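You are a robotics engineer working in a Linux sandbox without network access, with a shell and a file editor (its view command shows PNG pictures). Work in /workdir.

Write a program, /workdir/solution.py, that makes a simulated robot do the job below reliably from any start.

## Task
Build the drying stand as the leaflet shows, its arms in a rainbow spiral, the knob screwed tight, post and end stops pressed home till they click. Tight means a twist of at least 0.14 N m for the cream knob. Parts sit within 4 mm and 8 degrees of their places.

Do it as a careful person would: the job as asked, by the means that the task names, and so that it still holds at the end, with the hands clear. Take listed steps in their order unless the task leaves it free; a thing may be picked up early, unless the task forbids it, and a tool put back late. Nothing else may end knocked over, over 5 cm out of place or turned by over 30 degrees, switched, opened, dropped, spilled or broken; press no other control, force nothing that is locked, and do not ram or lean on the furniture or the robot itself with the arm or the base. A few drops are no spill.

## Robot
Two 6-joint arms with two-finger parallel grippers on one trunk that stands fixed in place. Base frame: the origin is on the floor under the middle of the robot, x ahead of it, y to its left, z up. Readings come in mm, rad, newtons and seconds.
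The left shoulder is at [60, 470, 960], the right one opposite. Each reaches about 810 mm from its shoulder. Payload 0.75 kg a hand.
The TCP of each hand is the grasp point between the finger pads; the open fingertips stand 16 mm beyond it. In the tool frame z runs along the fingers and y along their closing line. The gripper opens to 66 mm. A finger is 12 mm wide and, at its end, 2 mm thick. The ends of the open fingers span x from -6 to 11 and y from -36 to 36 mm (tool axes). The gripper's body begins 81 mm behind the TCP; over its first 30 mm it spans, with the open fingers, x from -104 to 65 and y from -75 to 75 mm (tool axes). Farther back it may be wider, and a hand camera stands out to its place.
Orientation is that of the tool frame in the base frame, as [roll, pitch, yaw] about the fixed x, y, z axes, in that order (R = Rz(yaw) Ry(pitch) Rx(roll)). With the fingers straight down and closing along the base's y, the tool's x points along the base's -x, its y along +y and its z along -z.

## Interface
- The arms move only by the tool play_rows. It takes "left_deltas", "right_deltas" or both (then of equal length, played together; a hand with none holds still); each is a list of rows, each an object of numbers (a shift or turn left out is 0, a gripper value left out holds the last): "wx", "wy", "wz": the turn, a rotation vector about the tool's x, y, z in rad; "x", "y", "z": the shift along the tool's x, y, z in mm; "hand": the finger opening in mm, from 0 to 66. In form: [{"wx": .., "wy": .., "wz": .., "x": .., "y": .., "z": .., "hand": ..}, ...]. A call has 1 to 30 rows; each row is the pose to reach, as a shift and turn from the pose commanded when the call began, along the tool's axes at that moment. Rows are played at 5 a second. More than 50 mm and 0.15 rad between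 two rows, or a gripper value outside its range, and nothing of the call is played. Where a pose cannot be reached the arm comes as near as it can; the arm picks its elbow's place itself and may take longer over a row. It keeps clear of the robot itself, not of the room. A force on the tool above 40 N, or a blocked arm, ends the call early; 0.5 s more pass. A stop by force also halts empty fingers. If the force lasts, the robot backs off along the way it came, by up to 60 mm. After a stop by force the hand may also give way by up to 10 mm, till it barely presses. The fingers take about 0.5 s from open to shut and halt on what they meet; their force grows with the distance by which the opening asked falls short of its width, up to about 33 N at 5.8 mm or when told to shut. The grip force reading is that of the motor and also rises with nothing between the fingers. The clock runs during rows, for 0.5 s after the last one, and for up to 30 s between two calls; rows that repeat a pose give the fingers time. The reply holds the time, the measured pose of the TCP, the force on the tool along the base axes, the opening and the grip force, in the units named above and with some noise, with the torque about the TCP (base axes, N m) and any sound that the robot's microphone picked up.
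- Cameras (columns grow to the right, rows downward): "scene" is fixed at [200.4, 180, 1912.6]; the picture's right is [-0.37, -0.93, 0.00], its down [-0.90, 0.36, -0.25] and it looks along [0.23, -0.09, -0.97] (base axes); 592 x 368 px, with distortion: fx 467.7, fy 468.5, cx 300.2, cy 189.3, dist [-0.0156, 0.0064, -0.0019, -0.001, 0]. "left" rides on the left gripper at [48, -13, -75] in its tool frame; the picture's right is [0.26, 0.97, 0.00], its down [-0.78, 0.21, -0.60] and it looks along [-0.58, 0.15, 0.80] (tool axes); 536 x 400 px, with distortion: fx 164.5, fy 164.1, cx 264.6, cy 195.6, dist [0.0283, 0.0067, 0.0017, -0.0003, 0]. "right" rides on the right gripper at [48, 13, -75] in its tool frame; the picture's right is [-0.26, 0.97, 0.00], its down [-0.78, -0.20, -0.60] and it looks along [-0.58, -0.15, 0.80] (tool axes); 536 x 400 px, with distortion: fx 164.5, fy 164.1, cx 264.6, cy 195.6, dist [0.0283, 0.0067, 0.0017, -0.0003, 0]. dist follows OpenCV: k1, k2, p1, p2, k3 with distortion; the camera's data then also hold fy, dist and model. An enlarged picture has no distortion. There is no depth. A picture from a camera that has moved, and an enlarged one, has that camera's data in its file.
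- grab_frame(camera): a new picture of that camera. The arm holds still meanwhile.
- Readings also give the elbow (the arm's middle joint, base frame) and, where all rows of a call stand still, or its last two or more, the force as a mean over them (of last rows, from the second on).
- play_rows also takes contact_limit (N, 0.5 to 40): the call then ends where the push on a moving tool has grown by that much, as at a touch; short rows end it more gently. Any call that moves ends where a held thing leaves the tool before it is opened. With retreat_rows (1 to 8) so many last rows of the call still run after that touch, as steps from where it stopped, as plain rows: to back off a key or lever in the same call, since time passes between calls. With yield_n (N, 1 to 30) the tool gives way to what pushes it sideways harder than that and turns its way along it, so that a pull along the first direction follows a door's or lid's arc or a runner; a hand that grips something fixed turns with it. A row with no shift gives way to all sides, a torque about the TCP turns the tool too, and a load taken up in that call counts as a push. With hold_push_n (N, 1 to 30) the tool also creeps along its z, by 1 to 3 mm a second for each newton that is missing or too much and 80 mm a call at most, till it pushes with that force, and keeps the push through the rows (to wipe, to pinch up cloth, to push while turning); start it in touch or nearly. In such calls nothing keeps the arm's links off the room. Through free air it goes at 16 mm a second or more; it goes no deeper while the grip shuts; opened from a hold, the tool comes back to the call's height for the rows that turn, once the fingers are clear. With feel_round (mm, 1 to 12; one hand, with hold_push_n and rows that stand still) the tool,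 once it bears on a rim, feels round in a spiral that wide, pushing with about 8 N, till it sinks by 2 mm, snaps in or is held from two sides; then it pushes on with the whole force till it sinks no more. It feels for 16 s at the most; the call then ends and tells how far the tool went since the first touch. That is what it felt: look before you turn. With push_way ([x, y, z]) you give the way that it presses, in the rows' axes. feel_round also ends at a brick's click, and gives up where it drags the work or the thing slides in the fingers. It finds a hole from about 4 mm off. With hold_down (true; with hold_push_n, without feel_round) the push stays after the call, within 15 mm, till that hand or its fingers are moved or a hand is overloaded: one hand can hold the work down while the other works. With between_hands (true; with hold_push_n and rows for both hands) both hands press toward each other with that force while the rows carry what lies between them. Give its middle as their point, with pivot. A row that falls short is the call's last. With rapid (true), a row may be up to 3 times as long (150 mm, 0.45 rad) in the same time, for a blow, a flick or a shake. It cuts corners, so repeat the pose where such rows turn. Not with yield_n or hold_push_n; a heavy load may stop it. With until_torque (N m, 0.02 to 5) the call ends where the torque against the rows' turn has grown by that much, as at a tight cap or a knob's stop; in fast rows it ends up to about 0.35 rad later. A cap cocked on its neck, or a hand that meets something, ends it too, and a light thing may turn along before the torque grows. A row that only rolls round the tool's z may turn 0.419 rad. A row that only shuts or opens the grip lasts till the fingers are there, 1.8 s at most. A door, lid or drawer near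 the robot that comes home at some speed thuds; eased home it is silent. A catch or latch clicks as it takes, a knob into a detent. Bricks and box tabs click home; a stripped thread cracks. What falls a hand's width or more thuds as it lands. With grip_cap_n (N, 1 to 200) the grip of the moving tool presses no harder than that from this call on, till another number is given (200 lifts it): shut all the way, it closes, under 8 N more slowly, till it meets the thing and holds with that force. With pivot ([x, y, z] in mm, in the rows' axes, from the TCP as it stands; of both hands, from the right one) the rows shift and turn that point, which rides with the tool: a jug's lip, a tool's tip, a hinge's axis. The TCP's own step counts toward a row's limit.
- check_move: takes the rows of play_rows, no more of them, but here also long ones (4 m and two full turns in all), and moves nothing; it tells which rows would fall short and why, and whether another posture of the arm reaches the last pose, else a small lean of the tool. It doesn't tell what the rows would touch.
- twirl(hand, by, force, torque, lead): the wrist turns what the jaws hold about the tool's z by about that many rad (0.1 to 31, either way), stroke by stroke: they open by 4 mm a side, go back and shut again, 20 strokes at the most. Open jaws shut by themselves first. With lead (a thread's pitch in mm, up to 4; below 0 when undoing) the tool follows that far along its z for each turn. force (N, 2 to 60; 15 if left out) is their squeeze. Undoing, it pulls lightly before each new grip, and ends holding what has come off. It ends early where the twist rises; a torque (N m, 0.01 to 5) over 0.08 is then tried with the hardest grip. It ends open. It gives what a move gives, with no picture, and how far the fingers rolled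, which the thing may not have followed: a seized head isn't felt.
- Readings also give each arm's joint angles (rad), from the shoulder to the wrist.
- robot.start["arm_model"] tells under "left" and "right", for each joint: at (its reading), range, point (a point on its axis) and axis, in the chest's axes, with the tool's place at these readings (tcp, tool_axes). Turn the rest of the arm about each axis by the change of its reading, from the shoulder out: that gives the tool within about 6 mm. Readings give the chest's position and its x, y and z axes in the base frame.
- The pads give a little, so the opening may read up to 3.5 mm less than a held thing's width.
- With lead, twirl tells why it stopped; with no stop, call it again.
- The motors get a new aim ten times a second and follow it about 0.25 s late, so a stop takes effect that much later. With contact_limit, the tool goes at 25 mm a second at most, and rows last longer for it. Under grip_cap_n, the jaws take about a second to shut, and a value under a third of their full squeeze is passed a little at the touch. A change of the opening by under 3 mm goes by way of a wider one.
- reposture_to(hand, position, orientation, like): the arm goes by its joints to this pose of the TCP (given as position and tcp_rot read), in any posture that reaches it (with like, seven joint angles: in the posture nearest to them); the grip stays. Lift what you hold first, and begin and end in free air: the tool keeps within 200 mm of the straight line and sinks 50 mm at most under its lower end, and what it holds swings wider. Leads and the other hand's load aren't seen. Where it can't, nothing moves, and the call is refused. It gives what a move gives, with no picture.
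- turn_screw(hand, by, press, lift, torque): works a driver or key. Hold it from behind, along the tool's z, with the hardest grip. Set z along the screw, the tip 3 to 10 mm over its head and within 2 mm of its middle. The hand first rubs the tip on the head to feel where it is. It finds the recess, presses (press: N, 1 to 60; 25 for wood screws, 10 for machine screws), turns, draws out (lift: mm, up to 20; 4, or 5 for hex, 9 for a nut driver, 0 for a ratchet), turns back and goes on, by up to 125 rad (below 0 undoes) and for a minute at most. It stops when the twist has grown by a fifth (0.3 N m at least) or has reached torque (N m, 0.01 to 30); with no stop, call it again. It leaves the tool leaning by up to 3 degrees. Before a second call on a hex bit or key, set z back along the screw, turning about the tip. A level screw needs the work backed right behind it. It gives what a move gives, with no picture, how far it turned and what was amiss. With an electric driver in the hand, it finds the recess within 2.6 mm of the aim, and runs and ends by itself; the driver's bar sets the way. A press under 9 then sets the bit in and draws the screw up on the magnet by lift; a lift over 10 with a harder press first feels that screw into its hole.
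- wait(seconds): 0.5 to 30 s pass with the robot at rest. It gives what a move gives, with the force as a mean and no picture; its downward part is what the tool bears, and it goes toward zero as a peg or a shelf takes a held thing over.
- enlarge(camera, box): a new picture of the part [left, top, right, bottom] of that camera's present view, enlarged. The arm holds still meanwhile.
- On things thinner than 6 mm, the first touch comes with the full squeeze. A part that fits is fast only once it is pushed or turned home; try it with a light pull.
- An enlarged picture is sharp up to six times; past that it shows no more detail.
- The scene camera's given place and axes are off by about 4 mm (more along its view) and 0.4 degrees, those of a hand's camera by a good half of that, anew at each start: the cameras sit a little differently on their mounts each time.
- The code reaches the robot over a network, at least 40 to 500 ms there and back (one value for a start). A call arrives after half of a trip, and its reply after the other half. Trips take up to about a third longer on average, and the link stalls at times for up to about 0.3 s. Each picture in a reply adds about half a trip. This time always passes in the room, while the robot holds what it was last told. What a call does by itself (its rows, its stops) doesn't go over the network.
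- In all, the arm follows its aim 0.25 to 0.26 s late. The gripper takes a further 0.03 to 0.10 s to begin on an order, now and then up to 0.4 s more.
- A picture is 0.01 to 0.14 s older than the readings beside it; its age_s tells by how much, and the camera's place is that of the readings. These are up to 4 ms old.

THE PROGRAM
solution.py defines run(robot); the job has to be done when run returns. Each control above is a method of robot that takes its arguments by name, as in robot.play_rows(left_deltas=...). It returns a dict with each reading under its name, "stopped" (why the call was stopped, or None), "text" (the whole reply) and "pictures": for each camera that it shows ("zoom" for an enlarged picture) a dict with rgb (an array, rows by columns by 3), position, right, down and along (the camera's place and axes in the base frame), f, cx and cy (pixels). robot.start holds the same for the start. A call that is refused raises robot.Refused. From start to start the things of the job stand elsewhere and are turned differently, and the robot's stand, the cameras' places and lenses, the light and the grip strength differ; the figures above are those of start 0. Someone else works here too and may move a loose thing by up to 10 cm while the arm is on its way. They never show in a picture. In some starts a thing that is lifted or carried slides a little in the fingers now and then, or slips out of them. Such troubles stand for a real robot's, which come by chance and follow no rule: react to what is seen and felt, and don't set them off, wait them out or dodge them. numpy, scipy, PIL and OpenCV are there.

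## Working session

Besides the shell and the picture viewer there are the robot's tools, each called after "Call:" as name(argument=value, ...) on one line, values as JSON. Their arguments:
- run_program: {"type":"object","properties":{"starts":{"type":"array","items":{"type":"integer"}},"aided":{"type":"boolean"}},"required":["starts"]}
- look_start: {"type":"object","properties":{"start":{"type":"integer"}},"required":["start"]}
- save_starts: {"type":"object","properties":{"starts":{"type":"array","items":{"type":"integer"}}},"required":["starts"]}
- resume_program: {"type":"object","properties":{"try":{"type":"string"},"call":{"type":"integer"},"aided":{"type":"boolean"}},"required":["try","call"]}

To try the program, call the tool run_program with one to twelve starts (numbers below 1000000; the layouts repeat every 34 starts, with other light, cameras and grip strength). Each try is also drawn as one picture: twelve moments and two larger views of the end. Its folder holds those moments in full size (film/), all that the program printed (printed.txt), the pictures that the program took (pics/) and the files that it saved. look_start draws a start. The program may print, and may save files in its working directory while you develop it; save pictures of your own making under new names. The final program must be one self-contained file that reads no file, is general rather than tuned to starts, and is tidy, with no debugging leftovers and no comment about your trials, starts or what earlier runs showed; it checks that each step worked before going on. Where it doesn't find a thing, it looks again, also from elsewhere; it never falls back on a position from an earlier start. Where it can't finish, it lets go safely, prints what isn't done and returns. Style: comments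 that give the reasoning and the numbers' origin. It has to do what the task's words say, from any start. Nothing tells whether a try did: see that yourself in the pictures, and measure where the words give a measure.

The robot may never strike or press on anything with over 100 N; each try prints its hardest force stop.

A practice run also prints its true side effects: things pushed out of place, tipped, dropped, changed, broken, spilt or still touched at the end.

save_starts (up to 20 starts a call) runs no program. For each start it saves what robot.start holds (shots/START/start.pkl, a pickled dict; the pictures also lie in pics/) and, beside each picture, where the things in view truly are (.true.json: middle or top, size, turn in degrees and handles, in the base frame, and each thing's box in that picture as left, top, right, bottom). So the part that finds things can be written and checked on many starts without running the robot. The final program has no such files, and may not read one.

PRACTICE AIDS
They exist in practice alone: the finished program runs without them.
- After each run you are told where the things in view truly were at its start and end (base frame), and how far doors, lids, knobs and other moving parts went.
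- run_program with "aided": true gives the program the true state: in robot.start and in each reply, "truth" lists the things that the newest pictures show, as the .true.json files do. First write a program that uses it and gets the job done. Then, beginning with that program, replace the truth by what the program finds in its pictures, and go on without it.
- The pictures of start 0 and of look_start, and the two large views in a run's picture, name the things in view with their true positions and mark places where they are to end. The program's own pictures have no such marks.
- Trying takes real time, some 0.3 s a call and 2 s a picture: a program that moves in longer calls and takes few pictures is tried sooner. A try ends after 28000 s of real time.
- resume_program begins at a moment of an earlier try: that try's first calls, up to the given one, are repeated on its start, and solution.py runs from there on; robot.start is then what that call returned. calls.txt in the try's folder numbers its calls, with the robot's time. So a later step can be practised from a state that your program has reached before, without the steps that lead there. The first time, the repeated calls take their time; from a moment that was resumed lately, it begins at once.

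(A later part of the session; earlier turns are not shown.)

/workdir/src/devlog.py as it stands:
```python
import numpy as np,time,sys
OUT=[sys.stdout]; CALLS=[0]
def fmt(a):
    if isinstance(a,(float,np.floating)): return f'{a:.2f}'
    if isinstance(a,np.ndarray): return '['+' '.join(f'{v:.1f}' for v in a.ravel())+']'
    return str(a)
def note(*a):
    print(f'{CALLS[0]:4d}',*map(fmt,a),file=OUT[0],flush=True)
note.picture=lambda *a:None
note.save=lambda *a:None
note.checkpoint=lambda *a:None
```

```bash
cd /workdir; ls; wc -l src/*.py dev/*.py; cat src/a_geometry.py src/b_arm.py
```

```text
dev
mont.py
pics
runs
shots
solution.py
src
start0
    78 src/a_geometry.py
   172 src/b_arm.py
   194 src/c_shapes.py
   163 src/d_views.py
    11 src/devlog.py
   158 src/e_finding.py
   185 src/f_world.py
   207 src/g_planning.py
   196 src/h_hand.py
   295 src/i_job.py
     4 dev/ed.py
    52 dev/harness.py
    63 dev/kin.py
     8 dev/ov.py
    10 dev/script.py
    41 dev/shapes0.py
     9 dev/t1.py
    23 dev/t10.py
    16 dev/t11.py
    14 dev/t12.py
    16 dev/t13.py
     7 dev/t14.py
     9 dev/t15.py
    11 dev/t16.py
    12 dev/t17.py
    11 dev/t18.py
    32 dev/t19.py
    16 dev/t2.py
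    22 dev/t20.py
    35 dev/t21.py
     8 dev/t3.py
    60 dev/t4.py
    17 dev/t5.py
    72 dev/t6.py
    16 dev/t7.py
    10 dev/t8.py
    30 dev/t9.py
    33 dev/tools.py
   258 dev/vis.py
  2574 total
import functools
import itertools

import cv2
import numpy as np
from scipy.optimize import linear_sum_assignment
from scipy.spatial import ConvexHull
from scipy.spatial.distance import cdist
from scipy.spatial.transform import Rotation

DEG = np.pi / 180
UP = np.array([0.0, 0.0, 1.0])

from devlog import note  # dev


class Trouble(Exception):
    """A step did not work out; the caller looks again and tries anew."""


# ------------------------------------------------------------------ poses
# A pose is a 4 x 4 matrix (mm). These helpers also take stacks of poses.

def turn(axis, angle):
    """The pose that turns about x (0), y (1) or z (2)."""
    angle = np.asarray(angle, float)
    pose = np.tile(np.eye(4), angle.shape + (1, 1))
    i, j = (axis + 1) % 3, (axis + 2) % 3
    pose[..., i, i] = pose[..., j, j] = np.cos(angle)
    pose[..., j, i] = np.sin(angle)
    pose[..., i, j] = -np.sin(angle)
    return pose


def shift(x=0.0, y=0.0, z=0.0):
    pose = np.tile(np.eye(4), np.broadcast(x, y, z).shape + (1, 1))
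    pose[..., 0, 3], pose[..., 1, 3], pose[..., 2, 3] = x, y, z
    return pose


def inv(pose):
    back = np.swapaxes(pose, -1, -2).copy()
    back[..., 3, :3] = 0
    back[..., :3, 3] = -(back[..., :3, :3] @ pose[..., :3, 3:])[..., 0]
    return back


def carry(pose, points):
    """Points given in the pose's own frame, in the outer frame."""
    return np.atleast_2d(points) @ np.swapaxes(pose[..., :3, :3], -1, -2) + pose[..., None, :3, 3]


def twist(six):
    """The pose for a shift and a rotation vector."""
    pose = shift(*six[:3])
    pose[:3, :3] = cv2.Rodrigues(np.array(six[3:], float))[0]
    return pose


def untwist(pose):
    return np.concatenate([pose[..., :3, 3], Rotation.from_matrix(pose[..., :3, :3]).as_rotvec()], -1)


def heading(pose):
    return np.arctan2(pose[1, 0], pose[0, 0])


def lean(pose):
    return np.arccos(np.clip(pose[2, 2], -1, 1))


def wrap(angle, period=2 * np.pi):
    return (angle + period / 2) % period - period / 2


def pointing(bearing, tilt, roll=0.0):
    """Fingers down, then swung by tilt towards the bearing. With no roll, the camera is behind them."""
    return turn(2, bearing) @ turn(1, np.pi - np.asarray(tilt)) @ turn(2, roll)
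from a_geometry import *

# -------------------------------------------------------------------- arms
# Link lengths and joint ranges are those of robot.start["arm_model"]. The left arm counts
# three of its joints the other way round; here both are counted like the right one.
SHOULDER = {"left": np.array([60.0, 470.0, 960.0]), "right": np.array([60.0, -470.0, 960.0])}
SENSE = {"left": np.array([-1, 1, 1, -1, 1, -1]), "right": np.ones(6)}
UPPER_ARM, FOREARM, HAND_LENGTH = np.array([60.0, 300.0]), 300.0, 199.8
# Kept some degrees inside the ranges. The wrist stays bent: straight, it has no sideways motion.
LOWEST = np.array([-100, -70, 22, -165, 16, -165]) * DEG
HIGHEST = np.array([100, 66, 165, 165, 120, 165]) * DEG
# A joint rests behind its aim by its friction, and below it by its sag for each 300 mm of
# lever that the hand's weight has on it (rad; the aim less the reading, moving either way).
FRICTION = np.array([4.0, 9.5, 7.0, 2.0, 2.0, 4.5]) / 1000
SAG = np.array([0.0, 11.5, 9.0, 0.0, 0.0, 0.0]) / 1000
# The motors' torque for each radian of lag (N mm), from the force readings beside that lag.
STIFFNESS = np.array([70, 200, 230, 88, 122, 21]) * 1000.0
# Spread of what the readings miss: joint zeros, the base's place and tilt, the camera's
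# mount, and the links' bending under the hand's weight.
ERROR_SPREAD = np.r_[[0.03] * 6, [2.0] * 3, [0.012] * 2, [2.5] * 3, [0.004] * 3, [0.006] * 4]


def links(q):
    """The frames of the six joints and of the TCP, seen from the shoulder."""
    q = np.moveaxis(q, -1, 0)
    frames = [turn(2, q[0])]
    for step in (turn(1, q[1]), shift(UPPER_ARM[0], 0, UPPER_ARM[1]) @ turn(1, q[2] - np.pi / 2),
                 shift(FOREARM) @ turn(0, q[3]), turn(1, q[4]), turn(0, q[5]),
                 shift(HAND_LENGTH) @ turn(1, np.pi / 2)):
        frames.append(frames[-1] @ step)
    return frames


def jacobian(q, point):
    """How a point of the tool moves (rows 0 to 2) and the tool turns (3 to 5) with each joint."""
    frames = links(q)
    place = carry(frames[6], point)[..., 0, :]
    axes = np.stack([f[..., :3, i] for f, i in zip(frames, (2, 1, 1, 0, 1, 0))], -1)
    arms = np.stack([place - f[..., :3, 3] for f in frames[:6]], -1)
    return np.concatenate([np.cross(axes, arms, axis=-2), axes], -2)


def levers(q):
    """The lever of the hand's weight on each joint, in units of 300 mm."""
    return jacobian(q, [-12.0, 0.0, -130.0])[..., 2, :] / 300


def joints_for(pose, branch=1):
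    """Joint angles for poses seen from the shoulder; NaN where they are out of reach."""
    wrist = pose[..., :3, 3] - HAND_LENGTH * pose[..., :3, 2]
    far, upper = np.linalg.norm(wrist, axis=-1), np.linalg.norm(UPPER_ARM)
    crank = np.arctan2(*UPPER_ARM)
    with np.errstate(invalid="ignore"):
        at_shoulder = np.arccos((upper ** 2 + far ** 2 - FOREARM ** 2) / (2 * upper * far))
        at_elbow = np.arccos((upper ** 2 + FOREARM ** 2 - far ** 2) / (2 * upper * FOREARM))
    q0 = np.arctan2(wrist[..., 1], wrist[..., 0])
    q1 = np.arctan2(np.hypot(wrist[..., 0], wrist[..., 1]), wrist[..., 2]) - at_shoulder - crank
    q2 = np.pi - at_elbow + crank
    m = inv(turn(2, q0) @ turn(1, q1 + q2 - np.pi / 2)) @ pose @ turn(1, -np.pi / 2)
    return np.stack([q0, q1, q2, np.arctan2(branch * m[..., 1, 0], -branch * m[..., 2, 0]),
                     branch * np.arccos(np.clip(m[..., 0, 0], -1, 1)),
                     np.arctan2(branch * m[..., 0, 1], branch * m[..., 0, 2])], -1)


def between(a, b, pace=1.0):
    """Joint angles from a to b, in rows within the 50 mm and 0.15 rad that a row may have."""
    poses = links(np.linspace(a, b, 11))[6]
    steps = untwist(inv(poses[:-1]) @ poses[1:])
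    rows = 10 * (np.linalg.norm(steps.reshape(-1, 2, 3), axis=2) / [47, 0.14]).max()
    count = max(int(np.ceil(rows / pace)), 1)
    return a + np.arange(1, count + 1)[:, None] / count * (b - a)


class Arm:
    """One arm: its readings, what they miss (errors), and moves that allow for its soft joints."""

    def __init__(self, robot, side):
        self.robot, self.side = robot, side
        self.errors = np.zeros(len(ERROR_SPREAD))
        self.bias = np.zeros(6)
        self.read(robot.start)
        self.aim = self.q.copy()
        self.mount = inv(self.as_read) @ camera_pose(robot.start["pictures"][side])

    def read(self, reply):
        side = self.side
        self.as_read = shift(*reply[side + "_position"])
        self.as_read[:3, :3] = Rotation.from_euler("xyz", reply[side + "_tcp_rot"]).as_matrix()
        # The pose is given more finely than the joint angles are.
        rough = np.delete(reply[side + "_joint angles"], 2) * SENSE[side]
        fine = joints_for(shift(*-SHOULDER[side]) @ self.as_read, 1 if rough[4] > 0 else -1)
        self.q = fine if np.all(np.abs(fine - rough) < 0.02) else rough
        self.opening = reply[side + "_opening"]
        self.force = np.array(reply.get(side + "_mean force", reply[side + "_force"]))
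        self.moment = np.array(reply[side + "_moment"])
        self.said = reply.get("text", "")

    def base(self, errors):
        return shift(*SHOULDER[self.side]) @ twist(np.r_[errors[6:11], 0])

    def tool(self, q=None, errors=None):
        """Where the tool truly is at these readings."""
        q = self.q if q is None else q
        errors = self.errors if errors is None else errors
        return self.base(errors) @ links(q + errors[:6] + np.r_[0, errors[17:], 0] * levers(q))[6]

    def lens(self, errors=None):
        """The camera in the tool's frame."""
        return twist((self.errors if errors is None else errors)[11:17]) @ self.mount

    def solve(self, pose):
        """The readings at which the tool truly has this pose; NaN where it can't."""
        q = joints_for(inv(self.base(self.errors)) @ pose) - self.errors[:6]
        q = q - np.r_[0, self.errors[17:], 0] * levers(q)
        return np.where(((q >= LOWEST) & (q <= HIGHEST)).all(-1, keepdims=True), q, np.nan)

    def rest(self, q):
        """The aim about which the joints rest at q."""
        return q + SAG * levers(q) + self.bias

    def lag(self, q, force, point):
        """How far the aim must lead for this point of the tool to press with this force."""
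        return np.asarray(force, float) @ jacobian(q, point)[..., :3, :] / STIFFNESS

    def rows(self, aims, opening=None):
        steps = inv(links(self.aim)[6]) @ links(np.atleast_2d(aims))[6]
        rows = [dict(zip(("x", "y", "z", "wx", "wy", "wz"), step)) for step in untwist(steps).tolist()]
        if opening is not None:
            rows[0]["hand"] = float(opening)
        return rows

    def play(self, aims, opening=None, **options):
        """Give the motors these aims, one a row. Returns why the rows were stopped, or None."""
        aims = np.concatenate([between(a, b) for a, b in itertools.pairwise([self.aim, *np.atleast_2d(aims)])])
        for first in range(0, len(aims), 30):
            part = aims[first:first + 30]
            reply = self.robot.play_rows(**{self.side + "_deltas": self.rows(part, opening)}, **options)
            if self.played(reply, part[-1]):
                return reply["stopped"] or "the arm fell short"
        return None

    def follow(self, path, opening=None, **options):
        """Bring the readings along this path: each joint's aim leads it by its friction."""
        lead, aims = np.zeros(6), []
        for a, b in itertools.pairwise([self.q, *path]):
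            lead = np.clip(lead + (b - a) / 0.002, -1, 1)
            aims.append(self.rest(b) + lead * FRICTION)
        return self.play(aims + aims[-1:], opening, **options)

    def played(self, reply, aim):
        """Take in a reply. After a stop the robot has dropped the aim for the measured pose."""
        self.read(reply)
        cut = bool(reply["stopped"]) or np.abs(self.q - aim)[:3].max() > 0.3
        self.aim = (self.q if cut else aim).copy()
        return cut

    def reposture(self, q):
        """A move to a pose given outright, after which the aim is known again."""
        pose = shift(*SHOULDER[self.side]) @ links(q)[6]
        reply = self.robot.reposture_to(
            hand=self.side, position=pose[:3, 3].tolist(),
            orientation=Rotation.from_matrix(pose[:3, :3]).as_euler("xyz").tolist(),
            like=np.insert(q * SENSE[self.side], 2, 0).tolist())
        self.bias[:] = 0
        self.played(reply, q)


def camera_pose(picture):
    pose = shift(*picture["position"])
    u, _, v = np.linalg.svd(np.c_[picture["right"], picture["down"], picture["along"]])
    pose[:3, :3] = u @ v
    return pose
```

```bash
cd /workdir; cat src/c_shapes.py src/d_views.py
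```

```text
from b_arm import *

# ------------------------------------------------------------------ shapes


class Shape:
    """What a thing looks like: its sharp edges, its round sides, and solids that hide what is behind."""

    def __init__(self):
        self.edges = np.zeros((0, 13))  # point, tangent, the normals of both faces, hollow or not
        self.sides, self.solids, self.blocks = [], [], []

    def block(self, radius, top, a=(0, 0), b=None):
        """Room that the thing takes up: an upright cylinder, drawn out from a to b."""
        self.blocks.append((np.array(a, float), np.array(a if b is None else b, float), radius, top))
        return self

    def distance(self, points):
        """How far points in the shape's own frame are from its blocks; below zero inside."""
        gaps = []
        for a, b, radius, top in self.blocks:
            along = np.clip((points[..., :2] - a) @ (b - a) / ((b - a) @ (b - a) + 1e-9), 0, 1)
            aside = np.linalg.norm(points[..., :2] - a - along[..., None] * (b - a), axis=-1) - radius
            above = np.abs(points[..., 2] - top / 2) - top / 2
            gaps.append(np.where((aside > 0) & (above > 0), np.hypot(aside, above), np.maximum(aside, above)))
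        return np.min(gaps, axis=0)

    def add_edge(self, points, tangent, normal_a, normal_b, hollow=False):
        columns = [np.broadcast_to(v, points.shape) for v in (points, tangent, normal_a, normal_b)]
        self.edges = np.r_[self.edges, np.c_[(*columns, np.full(len(points), float(hollow)))]]

    def line(self, a, b, normal_a=UP, normal_b=UP, step=1.2):
        a, b = np.array(a, float), np.array(b, float)
        length = np.linalg.norm(b - a)
        count = int(np.clip(length / step, 2, 40))  # few on long edges, so that the ends count too
        self.add_edge(a + np.outer((np.arange(count) + 0.5) / count, b - a), (b - a) / length,
                      normal_a, normal_b)
        return self

    def solid(self, corners, inset=0.15):
        """A convex solid, a little inside the true one so that it doesn't hide its own edges."""
        planes = np.unique(ConvexHull(corners).equations.round(4), axis=0)
        self.solids.append((planes[:, :3], planes[:, 3] + inset, np.array(corners, float)))
        return self

    def turned(self, profile, x=0.0, hexagon=False, smooth=(), solid=True):
        """A round body or a hexagon with a flat facing x. The profile (radius, height) runs
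        outwards, up and inwards; its ends only give normals, and smooth names corners with no edge."""
        profile = np.array(profile, float)
        runs = np.diff(profile, axis=0)
        normals = np.c_[runs[:, 1], -runs[:, 0]] / np.linalg.norm(runs, axis=1)[:, None]
        middle = np.array([x, 0.0, 0.0])

        def swept(pair, angle):
            return np.stack(np.broadcast_arrays(pair[0] * np.cos(angle), pair[0] * np.sin(angle), pair[1]), -1)

        flats = np.arange(6) * 60 * DEG
        corners = profile / [np.cos(30 * DEG), 1]
        for i in set(range(1, len(profile) - 1)) - set(smooth):
            if hexagon:
                for a in flats:
                    self.line(swept(corners[i], a - 30 * DEG), swept(corners[i], a + 30 * DEG),
                              swept(normals[i - 1], a), swept(normals[i], a))
            else:
                a = np.linspace(0, 2 * np.pi, int(np.clip(7 * profile[i, 0], 24, 160)), endpoint=False)
                hollow = runs[i - 1, 0] * runs[i, 1] < runs[i - 1, 1] * runs[i, 0]
                self.add_edge(middle + swept(profile[i], a), swept((1, 0), a + np.pi / 2),
                              swept(normals[i - 1], a), swept(normals[i], a), hollow)
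        for i in np.nonzero(runs[:, 1] > 1.3)[0]:
            if hexagon:
                for a in flats:
                    self.line(swept(corners[i], a + 30 * DEG), swept(corners[i + 1], a + 30 * DEG),
                              swept(normals[i], a), swept(normals[i], a + 60 * DEG))
                rings = [swept(p, flats + 30 * DEG) for p in corners[i:i + 2]]
            else:
                self.sides.append((middle, profile[i], profile[i + 1]))
                rings = [middle + swept(p, np.arange(16) * np.pi / 8) for p in profile[i:i + 2]]
            if solid:
                self.solid(np.concatenate(rings))
        return self

    def outline(self, eye):
        """Points and tangents of the edges that face the eye, all in the shape's own frame."""
        sight = eye - self.edges[:, :3]
        sight /= np.linalg.norm(sight, axis=1)[:, None]
        facing = np.stack([(sight * self.edges[:, k:k + 3]).sum(1) for k in (6, 9)])
        seen = np.where(self.edges[:, 12] > 0, facing.min(0) > 0.05, facing.max(0) > 0.02)
        rows = [self.edges[seen, :6]]
        for middle, low, high in self.sides:
            e = eye - middle
            slope = (high[0] - low[0]) / (high[1] - low[1])
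            ratio = (low[0] + slope * (e[2] - low[1])) / max(np.hypot(e[0], e[1]), 1e-6)
            if abs(ratio) < 0.98:
                count = max(int(high[1] - low[1]), 1)
                for a in np.arctan2(e[1], e[0]) + np.array([-1, 1]) * np.arccos(ratio):
                    start, end = (middle + [r * np.cos(a), r * np.sin(a), z] for r, z in (low, high))
                    rows.append(np.c_[start + np.outer((np.arange(count) + 0.5) / count, end - start),
                                      np.tile((end - start) / np.linalg.norm(end - start), (count, 1))])
        rows = np.concatenate(rows)
        rows = rows[~self.hides(rows[:, :3], eye)]
        return rows[:, :3], rows[:, 3:]

    def hides(self, points, eye):
        hidden = np.zeros(len(points), bool)
        for normals, offsets, _ in self.solids:
            height = points @ normals.T + offsets
            rise = normals @ eye + offsets - height
            with np.errstate(divide="ignore", invalid="ignore"):
                crossing = -height / rise
            enters = np.where(rise < 0, crossing, 0).max(1, initial=0)
            hidden |= enters < np.where(rise >= 0, crossing, 1).min(1, initial=1)
        return hidden

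    def middle(self):
        return (self.edges[:, :3].min(0) + self.edges[:, :3].max(0)) / 2

    def radius(self):
        return np.linalg.norm(self.edges[:, :3] - self.middle, axis=1).max()


def box(low, high):
    return np.array(list(itertools.product(*zip(low, high))), float)


# A finger from its tip up, 1 mm larger than it is: the tool's z, its x from and to, its thickness.
FINGER = np.array([(17.5, -7.5, 8.5, 3.2), (-30, -22, 16.5, 22.5), (-38, -25, 18, 24), (-41, -26, 24.5, 25),
                   (-49, -28, 28, 25.5), (-57, -24, 25, 25.5), (-76, -19, 22, 25.5)])


def finger_points(sections, opening):
    """Points round these sections of a finger. Its pad slopes by 4 degrees: shut, only the tips touch."""
    return np.array([(x, opening / 2 + y, z) for z, back, front, thick in sections
                     for x in (back, 0, front) for y in (0.06 * (16 - z) - 0.3, thick)])


def fingers_shape(opening):
    shape = Shape()
    for corners in (finger_points(FINGER[:3], opening), finger_points(FINGER[2:], opening)):
        shape.solid(corners, 0).solid(corners * [1, -1, 1], 0)
    return shape


# The kit, measured in enlarged pictures (mm). Each origin is the middle of the underside.
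ARM_LENGTH, HUB_HEIGHT, PAD_HEIGHT, PEG_TOP = 114.5, 18.0, 12.6, 21.5
BOSS_HEIGHT, POST_LENGTH, STUD_START = 40.0, 214.0, 195.5
MAT_SIZE, MAT_TOP, TABLE_TOP = np.array([360.0, 850.0]), 736.0, 730.0


def arm_shape():
    shape = Shape().turned([(0, 0), (15, 0), (15, 17.3), (14.4, 17.9), (0, 17.9)])
    shape.turned([(9, 17.9), (7.26, 17.9), (7.26, 0)], hexagon=True)
    shape.turned([(0, 0), (8.7, 0), (8.7, PAD_HEIGHT), (3.15, PAD_HEIGHT), (3.15, 19.5), (2, PEG_TOP),
                  (0, PEG_TOP)], x=ARM_LENGTH, smooth=[4])
    for side in (-1, 1):
        shape.line((16, side * 4.1, 12.1), (104, side * 4.1, 12.1), (0, side, 0), UP, step=2)
        shape.line((16, side * 4.1, 0), (104, side * 4.1, 0), (0, side, 0), -UP, step=2)
    shape.block(15, HUB_HEIGHT).block(4.1, 12.1, b=(ARM_LENGTH, 0)).block(8.7, PEG_TOP, (ARM_LENGTH, 0))
    return shape.solid(box((10, -4.1, -0.1), (107, 4.1, 12.1)))


def plate_shape(size, height):
    shape = Shape()
    corners = np.array([(-1, -1, 1), (1, -1, 1), (1, 1, 1), (-1, 1, 1)]) * np.r_[np.divide(size, 2), height]
    for a, b in zip(corners, np.roll(corners, 1, axis=0)):
        shape.line(a, b, step=2)
    return shape


SHAPES = {
    "foot": Shape().turned([(0, 1.8), (70, 1.8), (70, 11.1), (19, 14), (17.06, 39), (16.06, 40), (0, 40)], smooth=[3])
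    .turned([(9, 40), (7.27, 40), (7.27, 35)], hexagon=True).block(70, 13).block(18.5, BOSS_HEIGHT),
    "post": Shape().turned([(0, 0), (5.7, 0), (7, 2), (7, 189), (4.2, STUD_START), (0, STUD_START)], hexagon=True)
    .turned([(3.9, 194), (3.9, STUD_START), (3.9, 212.5), (2.7, POST_LENGTH), (0, POST_LENGTH)], smooth=[1])
    .block(8, 192).block(4, POST_LENGTH),
    "dish": Shape().turned([(0, 1.9), (56, 1.9), (57, 18), (53.85, 18), (51.85, 3), (8.6, 3), (8.6, 0)],
                           smooth=[4], solid=False).block(57, 18)
    .solid([(54 * np.cos(a), 54 * np.sin(a), z) for a in np.arange(16) * np.pi / 8 for z in (0, 2.9)]),
    "sleeve": Shape().turned([(8.6, 5), (8.6, 0), (12.4, 0), (13, 0.6), (13, 59.4), (12.4, 60), (8.6, 60), (8.6, 55)])
    .block(13, 60),
    "arm": arm_shape(),
    "collar": Shape().turned([(4.3, 3), (4.3, 0), (15, 0), (15, 8.4), (14.4, 9), (4.9, 9), (4.3, 8.4), (4.3, 5)])
    .block(15, 9),
    "knob": Shape().turned([(0, 0), (17, 0), (17, 21), (15, 24), (0, 24)], smooth=[2]).block(17, 24),
    "stop": Shape().turned([(0, 1.2), (9.5, 1.2), (9.5, 16), (8.07, 19.5), (0, 19.5)], smooth=[2]).block(9.5, 19.5),
    "socket": Shape().turned([(17.06, 39), (16.06, 40), (7.27, 40)]).turned([(9, 40), (7.27, 40), (7.27, 35)], hexagon=True),
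    "cradle": plate_shape((214, 44), 3).block(24, 3, (-90, 0), (90, 0))
    .block(6.5, 25, (-62, -16), (-62, 16)).block(6.5, 25, (62, -16), (62, 16)),
    "mat": plate_shape(MAT_SIZE, 0),
    # The leaflet stands 25 mm or more behind the mat, and low things lie on both sides of it.
    "behind": Shape().block(100, 330, (310, -130), (310, 190)).block(100, 50, (300, -420), (300, 480))
    .block(100, 60, (-50, 575), (150, 575)),
}
from c_shapes import *

# ---------------------------------------------------- pictures and edge fits


class View:
    """A picture of a hand's camera, with the readings at which it was taken."""

    def __init__(self, picture, arm):
        self.arm, self.rgb, self.blurs = arm, picture["rgb"], {}
        self.size = np.array(self.rgb.shape[1::-1])
        self.focal = np.array([picture["f"], picture.get("fy", picture["f"])])
        self.centre = np.array([picture["cx"], picture["cy"]])
        self.distortion = picture.get("dist")
        q = joints_for(shift(*-SHOULDER[arm.side]) @ camera_pose(picture) @ inv(arm.mount))
        self.q = q if np.all(np.abs(q - arm.q) < 0.03) else arm.q
        self.fingers = fingers_shape(arm.opening)
        self.screens = [(self.fingers, np.eye(4))]  # what rides on the tool and hides things

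    def pose(self):
        return self.arm.tool(self.q) @ self.arm.lens()

    def pixels(self, points):
        """Where points given in the camera's frame lie in the picture."""
        x, y = np.moveaxis(points[..., :2] / np.maximum(points[..., 2:], 1e-3), -1, 0)
        if self.distortion is not None:
            k1, k2, p1, p2 = self.distortion[:4]
            x, y = np.clip(x, -3, 3), np.clip(y, -3, 3)
            r2 = x * x + y * y
            gain = 1 + k1 * r2 + k2 * r2 * r2
            x, y = (x * gain + 2 * p1 * x * y + p2 * (r2 + 2 * x * x),
                    y * gain + 2 * p2 * x * y + p1 * (r2 + 2 * y * y))
        return np.stack([x, y], -1) * self.focal + self.centre

    def within(self, pixels, border=3):
        return ((pixels > border) & (pixels < self.size - 1 - border)).all(-1)

    def blurred(self, sigma):
        if sigma not in self.blurs:
            self.blurs[sigma] = cv2.GaussianBlur(self.rgb, (0, 0), sigma)
        return self.blurs[sigma]

    def open_area(self):
        """255 where neither a finger nor the picture's border is."""
        area = np.full(self.rgb.shape[:2], 255, np.uint8)
        for _, _, corners in self.fingers.solids:
            points = np.concatenate([corners[:, None] * (1 - t) + corners[None] * t for t in (0, 0.25, 0.5)])
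            points = carry(inv(self.arm.lens()), points.reshape(-1, 3))
            pixels = np.clip(self.pixels(points[points[:, 2] > 5]), -2e4, 2e4)
            cv2.fillConvexPoly(area, cv2.convexHull(pixels.astype(np.int32)), 0)
        grow = 2 * int(self.focal[0] / 50) + 1
        return cv2.erode(area, np.ones((grow, grow), np.uint8), borderValue=0)

    def sighted(self, shape, pose, others=(), gap=3):
        """The shape's edge points that can be seen, about gap pixels apart; poses are the camera's."""
        points, tangents = shape.outline(inv(pose)[:3, 3])
        near = carry(pose, points)
        pixels = self.pixels(near)
        keep = np.nonzero((near[:, 2] > 15) & self.within(pixels))[0]
        keep = keep[np.unique((pixels[keep] / gap).astype(int) @ [1, 10000], return_index=True)[1]]
        for other, place in [*((s, inv(self.arm.lens()) @ p) for s, p in self.screens), *others]:
            if len(keep):
                back = inv(place)
                keep = keep[~other.hides(carry(back, near[keep]), back[:3, 3])]
        return points[keep], tangents[keep]

    def edges_across(self, pixels, normals, reach):
        """For each point the four clearest edges along its normal: their offsets and clearness (0 to 1)."""
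        offsets, clearness = np.zeros((2, len(pixels), 4))
        levels = np.clip(np.ceil(np.log2(reach / 4)), 0, 4).astype(int)
        for level in np.unique(levels):
            k = levels == level
            step, sigma = ((0.5, 0.7), (0.7, 0.8), (1.0, 1.2), (2.0, 2.0), (3.0, 3.0))[level]
            count = int(4 * 2 ** level / step) + 2
            along = np.arange(-count, count + 1) * step
            lines = []
            for aside in np.array([-1, 0, 1]) * (1.5 * sigma + 0.5):
                xy = (pixels[k] + aside * normals[k, ::-1] * [1, -1])[:, None] + along[:, None] * normals[k, None]
                lines.append(cv2.remap(self.blurred(sigma), xy.astype(np.float32), None,
                                       cv2.INTER_LINEAR if level else cv2.INTER_CUBIC,
                                       borderMode=cv2.BORDER_REPLICATE).astype(np.float32))
            profile = sum(lines) / 3
            slope = np.linalg.norm(profile[:, 2:] - profile[:, :-2], axis=2) * (sigma + 0.6) / (2 * step)
            # An edge that runs another way also changes the picture along the expected one.
            askew = np.linalg.norm(lines[0] - lines[2], axis=2)[:, 2:-2] * (sigma + 0.6) / (3 * sigma + 1)
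            before, here, after = slope[:, :-2], slope[:, 1:-1], slope[:, 2:]
            peak = (here >= before) & (here > after) & (np.abs(along[2:-2]) <= reach[k, None] + step)
            clear = peak * here ** 2 / (here ** 2 + 5 ** 2 + 4 * askew ** 2)  # grain gives slopes up to 5
            place = along[2:-2] + step * np.clip(
                0.5 * (before - after) / np.minimum(before - 2 * here + after, -1e-6), -0.5, 0.5)
            best = np.argsort(-clear, axis=1)[:, :4]
            offsets[k], clearness[k] = np.take_along_axis(place, best, 1), np.take_along_axis(clear, best, 1)
        return offsets, clearness


def in_the_way(shapes, poses, i):
    """The shapes whose bounding balls may hide shape i from the camera."""
    middles = np.array([carry(p, s.middle)[0] for s, p in zip(shapes, poses)])
    far = np.linalg.norm(middles, axis=1)
    radii = np.array([s.radius for s in shapes])
    cones = np.arcsin(np.minimum(radii / far, 1))
    apart = np.arccos(np.clip(middles @ middles[i] / far / far[i], -1, 1))
    close = (apart < cones + cones[i]) & (far - radii < far[i] + radii[i])
    return [(shapes[k], poses[k]) for k in np.nonzero(close)[0] if k != i and shapes[k].solids]


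def fit(views, shapes, model, spread, search=None, rounds=6, wanted=None, start=0.0):
    """Find the numbers x for which the shapes' edges lie on those in the pictures.

    model(x) gives each shape's pose in each camera; spread is how far x may be from zero, and
    search how far the first round looks. Shapes past the first `wanted` only hide others.
    Returns x and, for each view and shape, how many points lie on an edge and how many there are."""
    wanted = wanted or len(shapes)
    x, prior = np.zeros(len(spread)) + start, np.diag(1.0 / np.square(spread))
    search = np.asarray(spread if search is None else search)
    for done in range(rounds):
        poses = model(x)
        if done in (0, rounds // 2):
            slopes = np.array([(model(x + e) - poses) / e.sum() for e in np.diag(spread) * 1e-3])
            sighted = [(v, i, *view.sighted(shapes[i], poses[v, i], in_the_way(shapes, poses[v], i)))
                       for v, view in enumerate(views) for i in range(wanted) if may_show(view, shapes[i], poses[v, i])]
            sighted = [s for s in sighted if len(s[2]) >= 4]
        if not sighted:
            return x, *np.zeros((2, len(views), wanted))
        found = []
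        for v, i, points, tangents in sighted:
            near = carry(poses[v, i], points)
            pixels = views[v].pixels(near)
            moves = (views[v].pixels(near + 0.01 * np.eye(3)[:, None]) - pixels) / 0.01
            normals = np.einsum("kpu,pk->pu", moves, tangents @ poses[v, i, :3, :3].T)[:, ::-1] * [-1, 1]
            normals /= np.linalg.norm(normals, axis=1)[:, None] + 1e-9
            across = np.einsum("kpu,pu->pk", moves, normals)
            rows = (across[:, :, None] * np.c_[points, np.ones(len(points))][:, None]).reshape(-1, 12)
            rows = rows @ slopes[:, v, i, :3].reshape(-1, 12).T
            # The band in which edges count narrows from round to round, down to 0.7 pixels.
            band = 0.7 + np.linalg.norm(rows * search, axis=1) * 0.5 ** done * (done < rounds - 1)
            found.append((rows, band, np.full(len(rows), v * wanted + i),
                          *views[v].edges_across(pixels, normals, np.minimum(2.5 * band + 1, 60))))
        rows, band, owner, offsets, clearness = (np.concatenate(a) for a in zip(*found))
        step = np.zeros(len(x))
        for narrowing in (1, 0.9, 0.8, 0.7, 0.6, 0.6):
            width = np.maximum(band * narrowing, 0.7)
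            votes = clearness * np.exp(-0.5 * ((offsets - (rows @ step)[:, None]) / width[:, None]) ** 2)
            total = votes.sum(1)
            weight = total / (total + 0.15) / (0.6 ** 2 + (width - 0.7) ** 2)
            information = prior + rows.T @ (rows * weight[:, None])
            step = np.linalg.solve(information,
                                   rows.T @ (weight * (votes * offsets).sum(1) / (total + 1e-9)) - prior @ x)
        x = x + step
    hits = (clearness * np.exp(-0.5 * (offsets - (rows @ step)[:, None]) ** 2)).max(1)
    fit.cov = np.linalg.inv(information)  # dev
    return x, *(np.bincount(owner, w, len(views) * wanted).reshape(-1, wanted) for w in (hits, None))


def may_show(view, shape, pose):
    """Is the shape's bounding ball in the picture, and near enough for 2.5 mm a pixel?"""
    middle = carry(pose, shape.middle)[0]
    if np.linalg.norm(middle) < 1.5 * shape.radius:
        return True
    margin = 2 * shape.radius * view.focal[0] / max(middle[2], 1)
    return (-shape.radius < middle[2] < 2.5 * view.focal[0] + shape.radius
            and view.within(view.pixels(middle), -margin))
```

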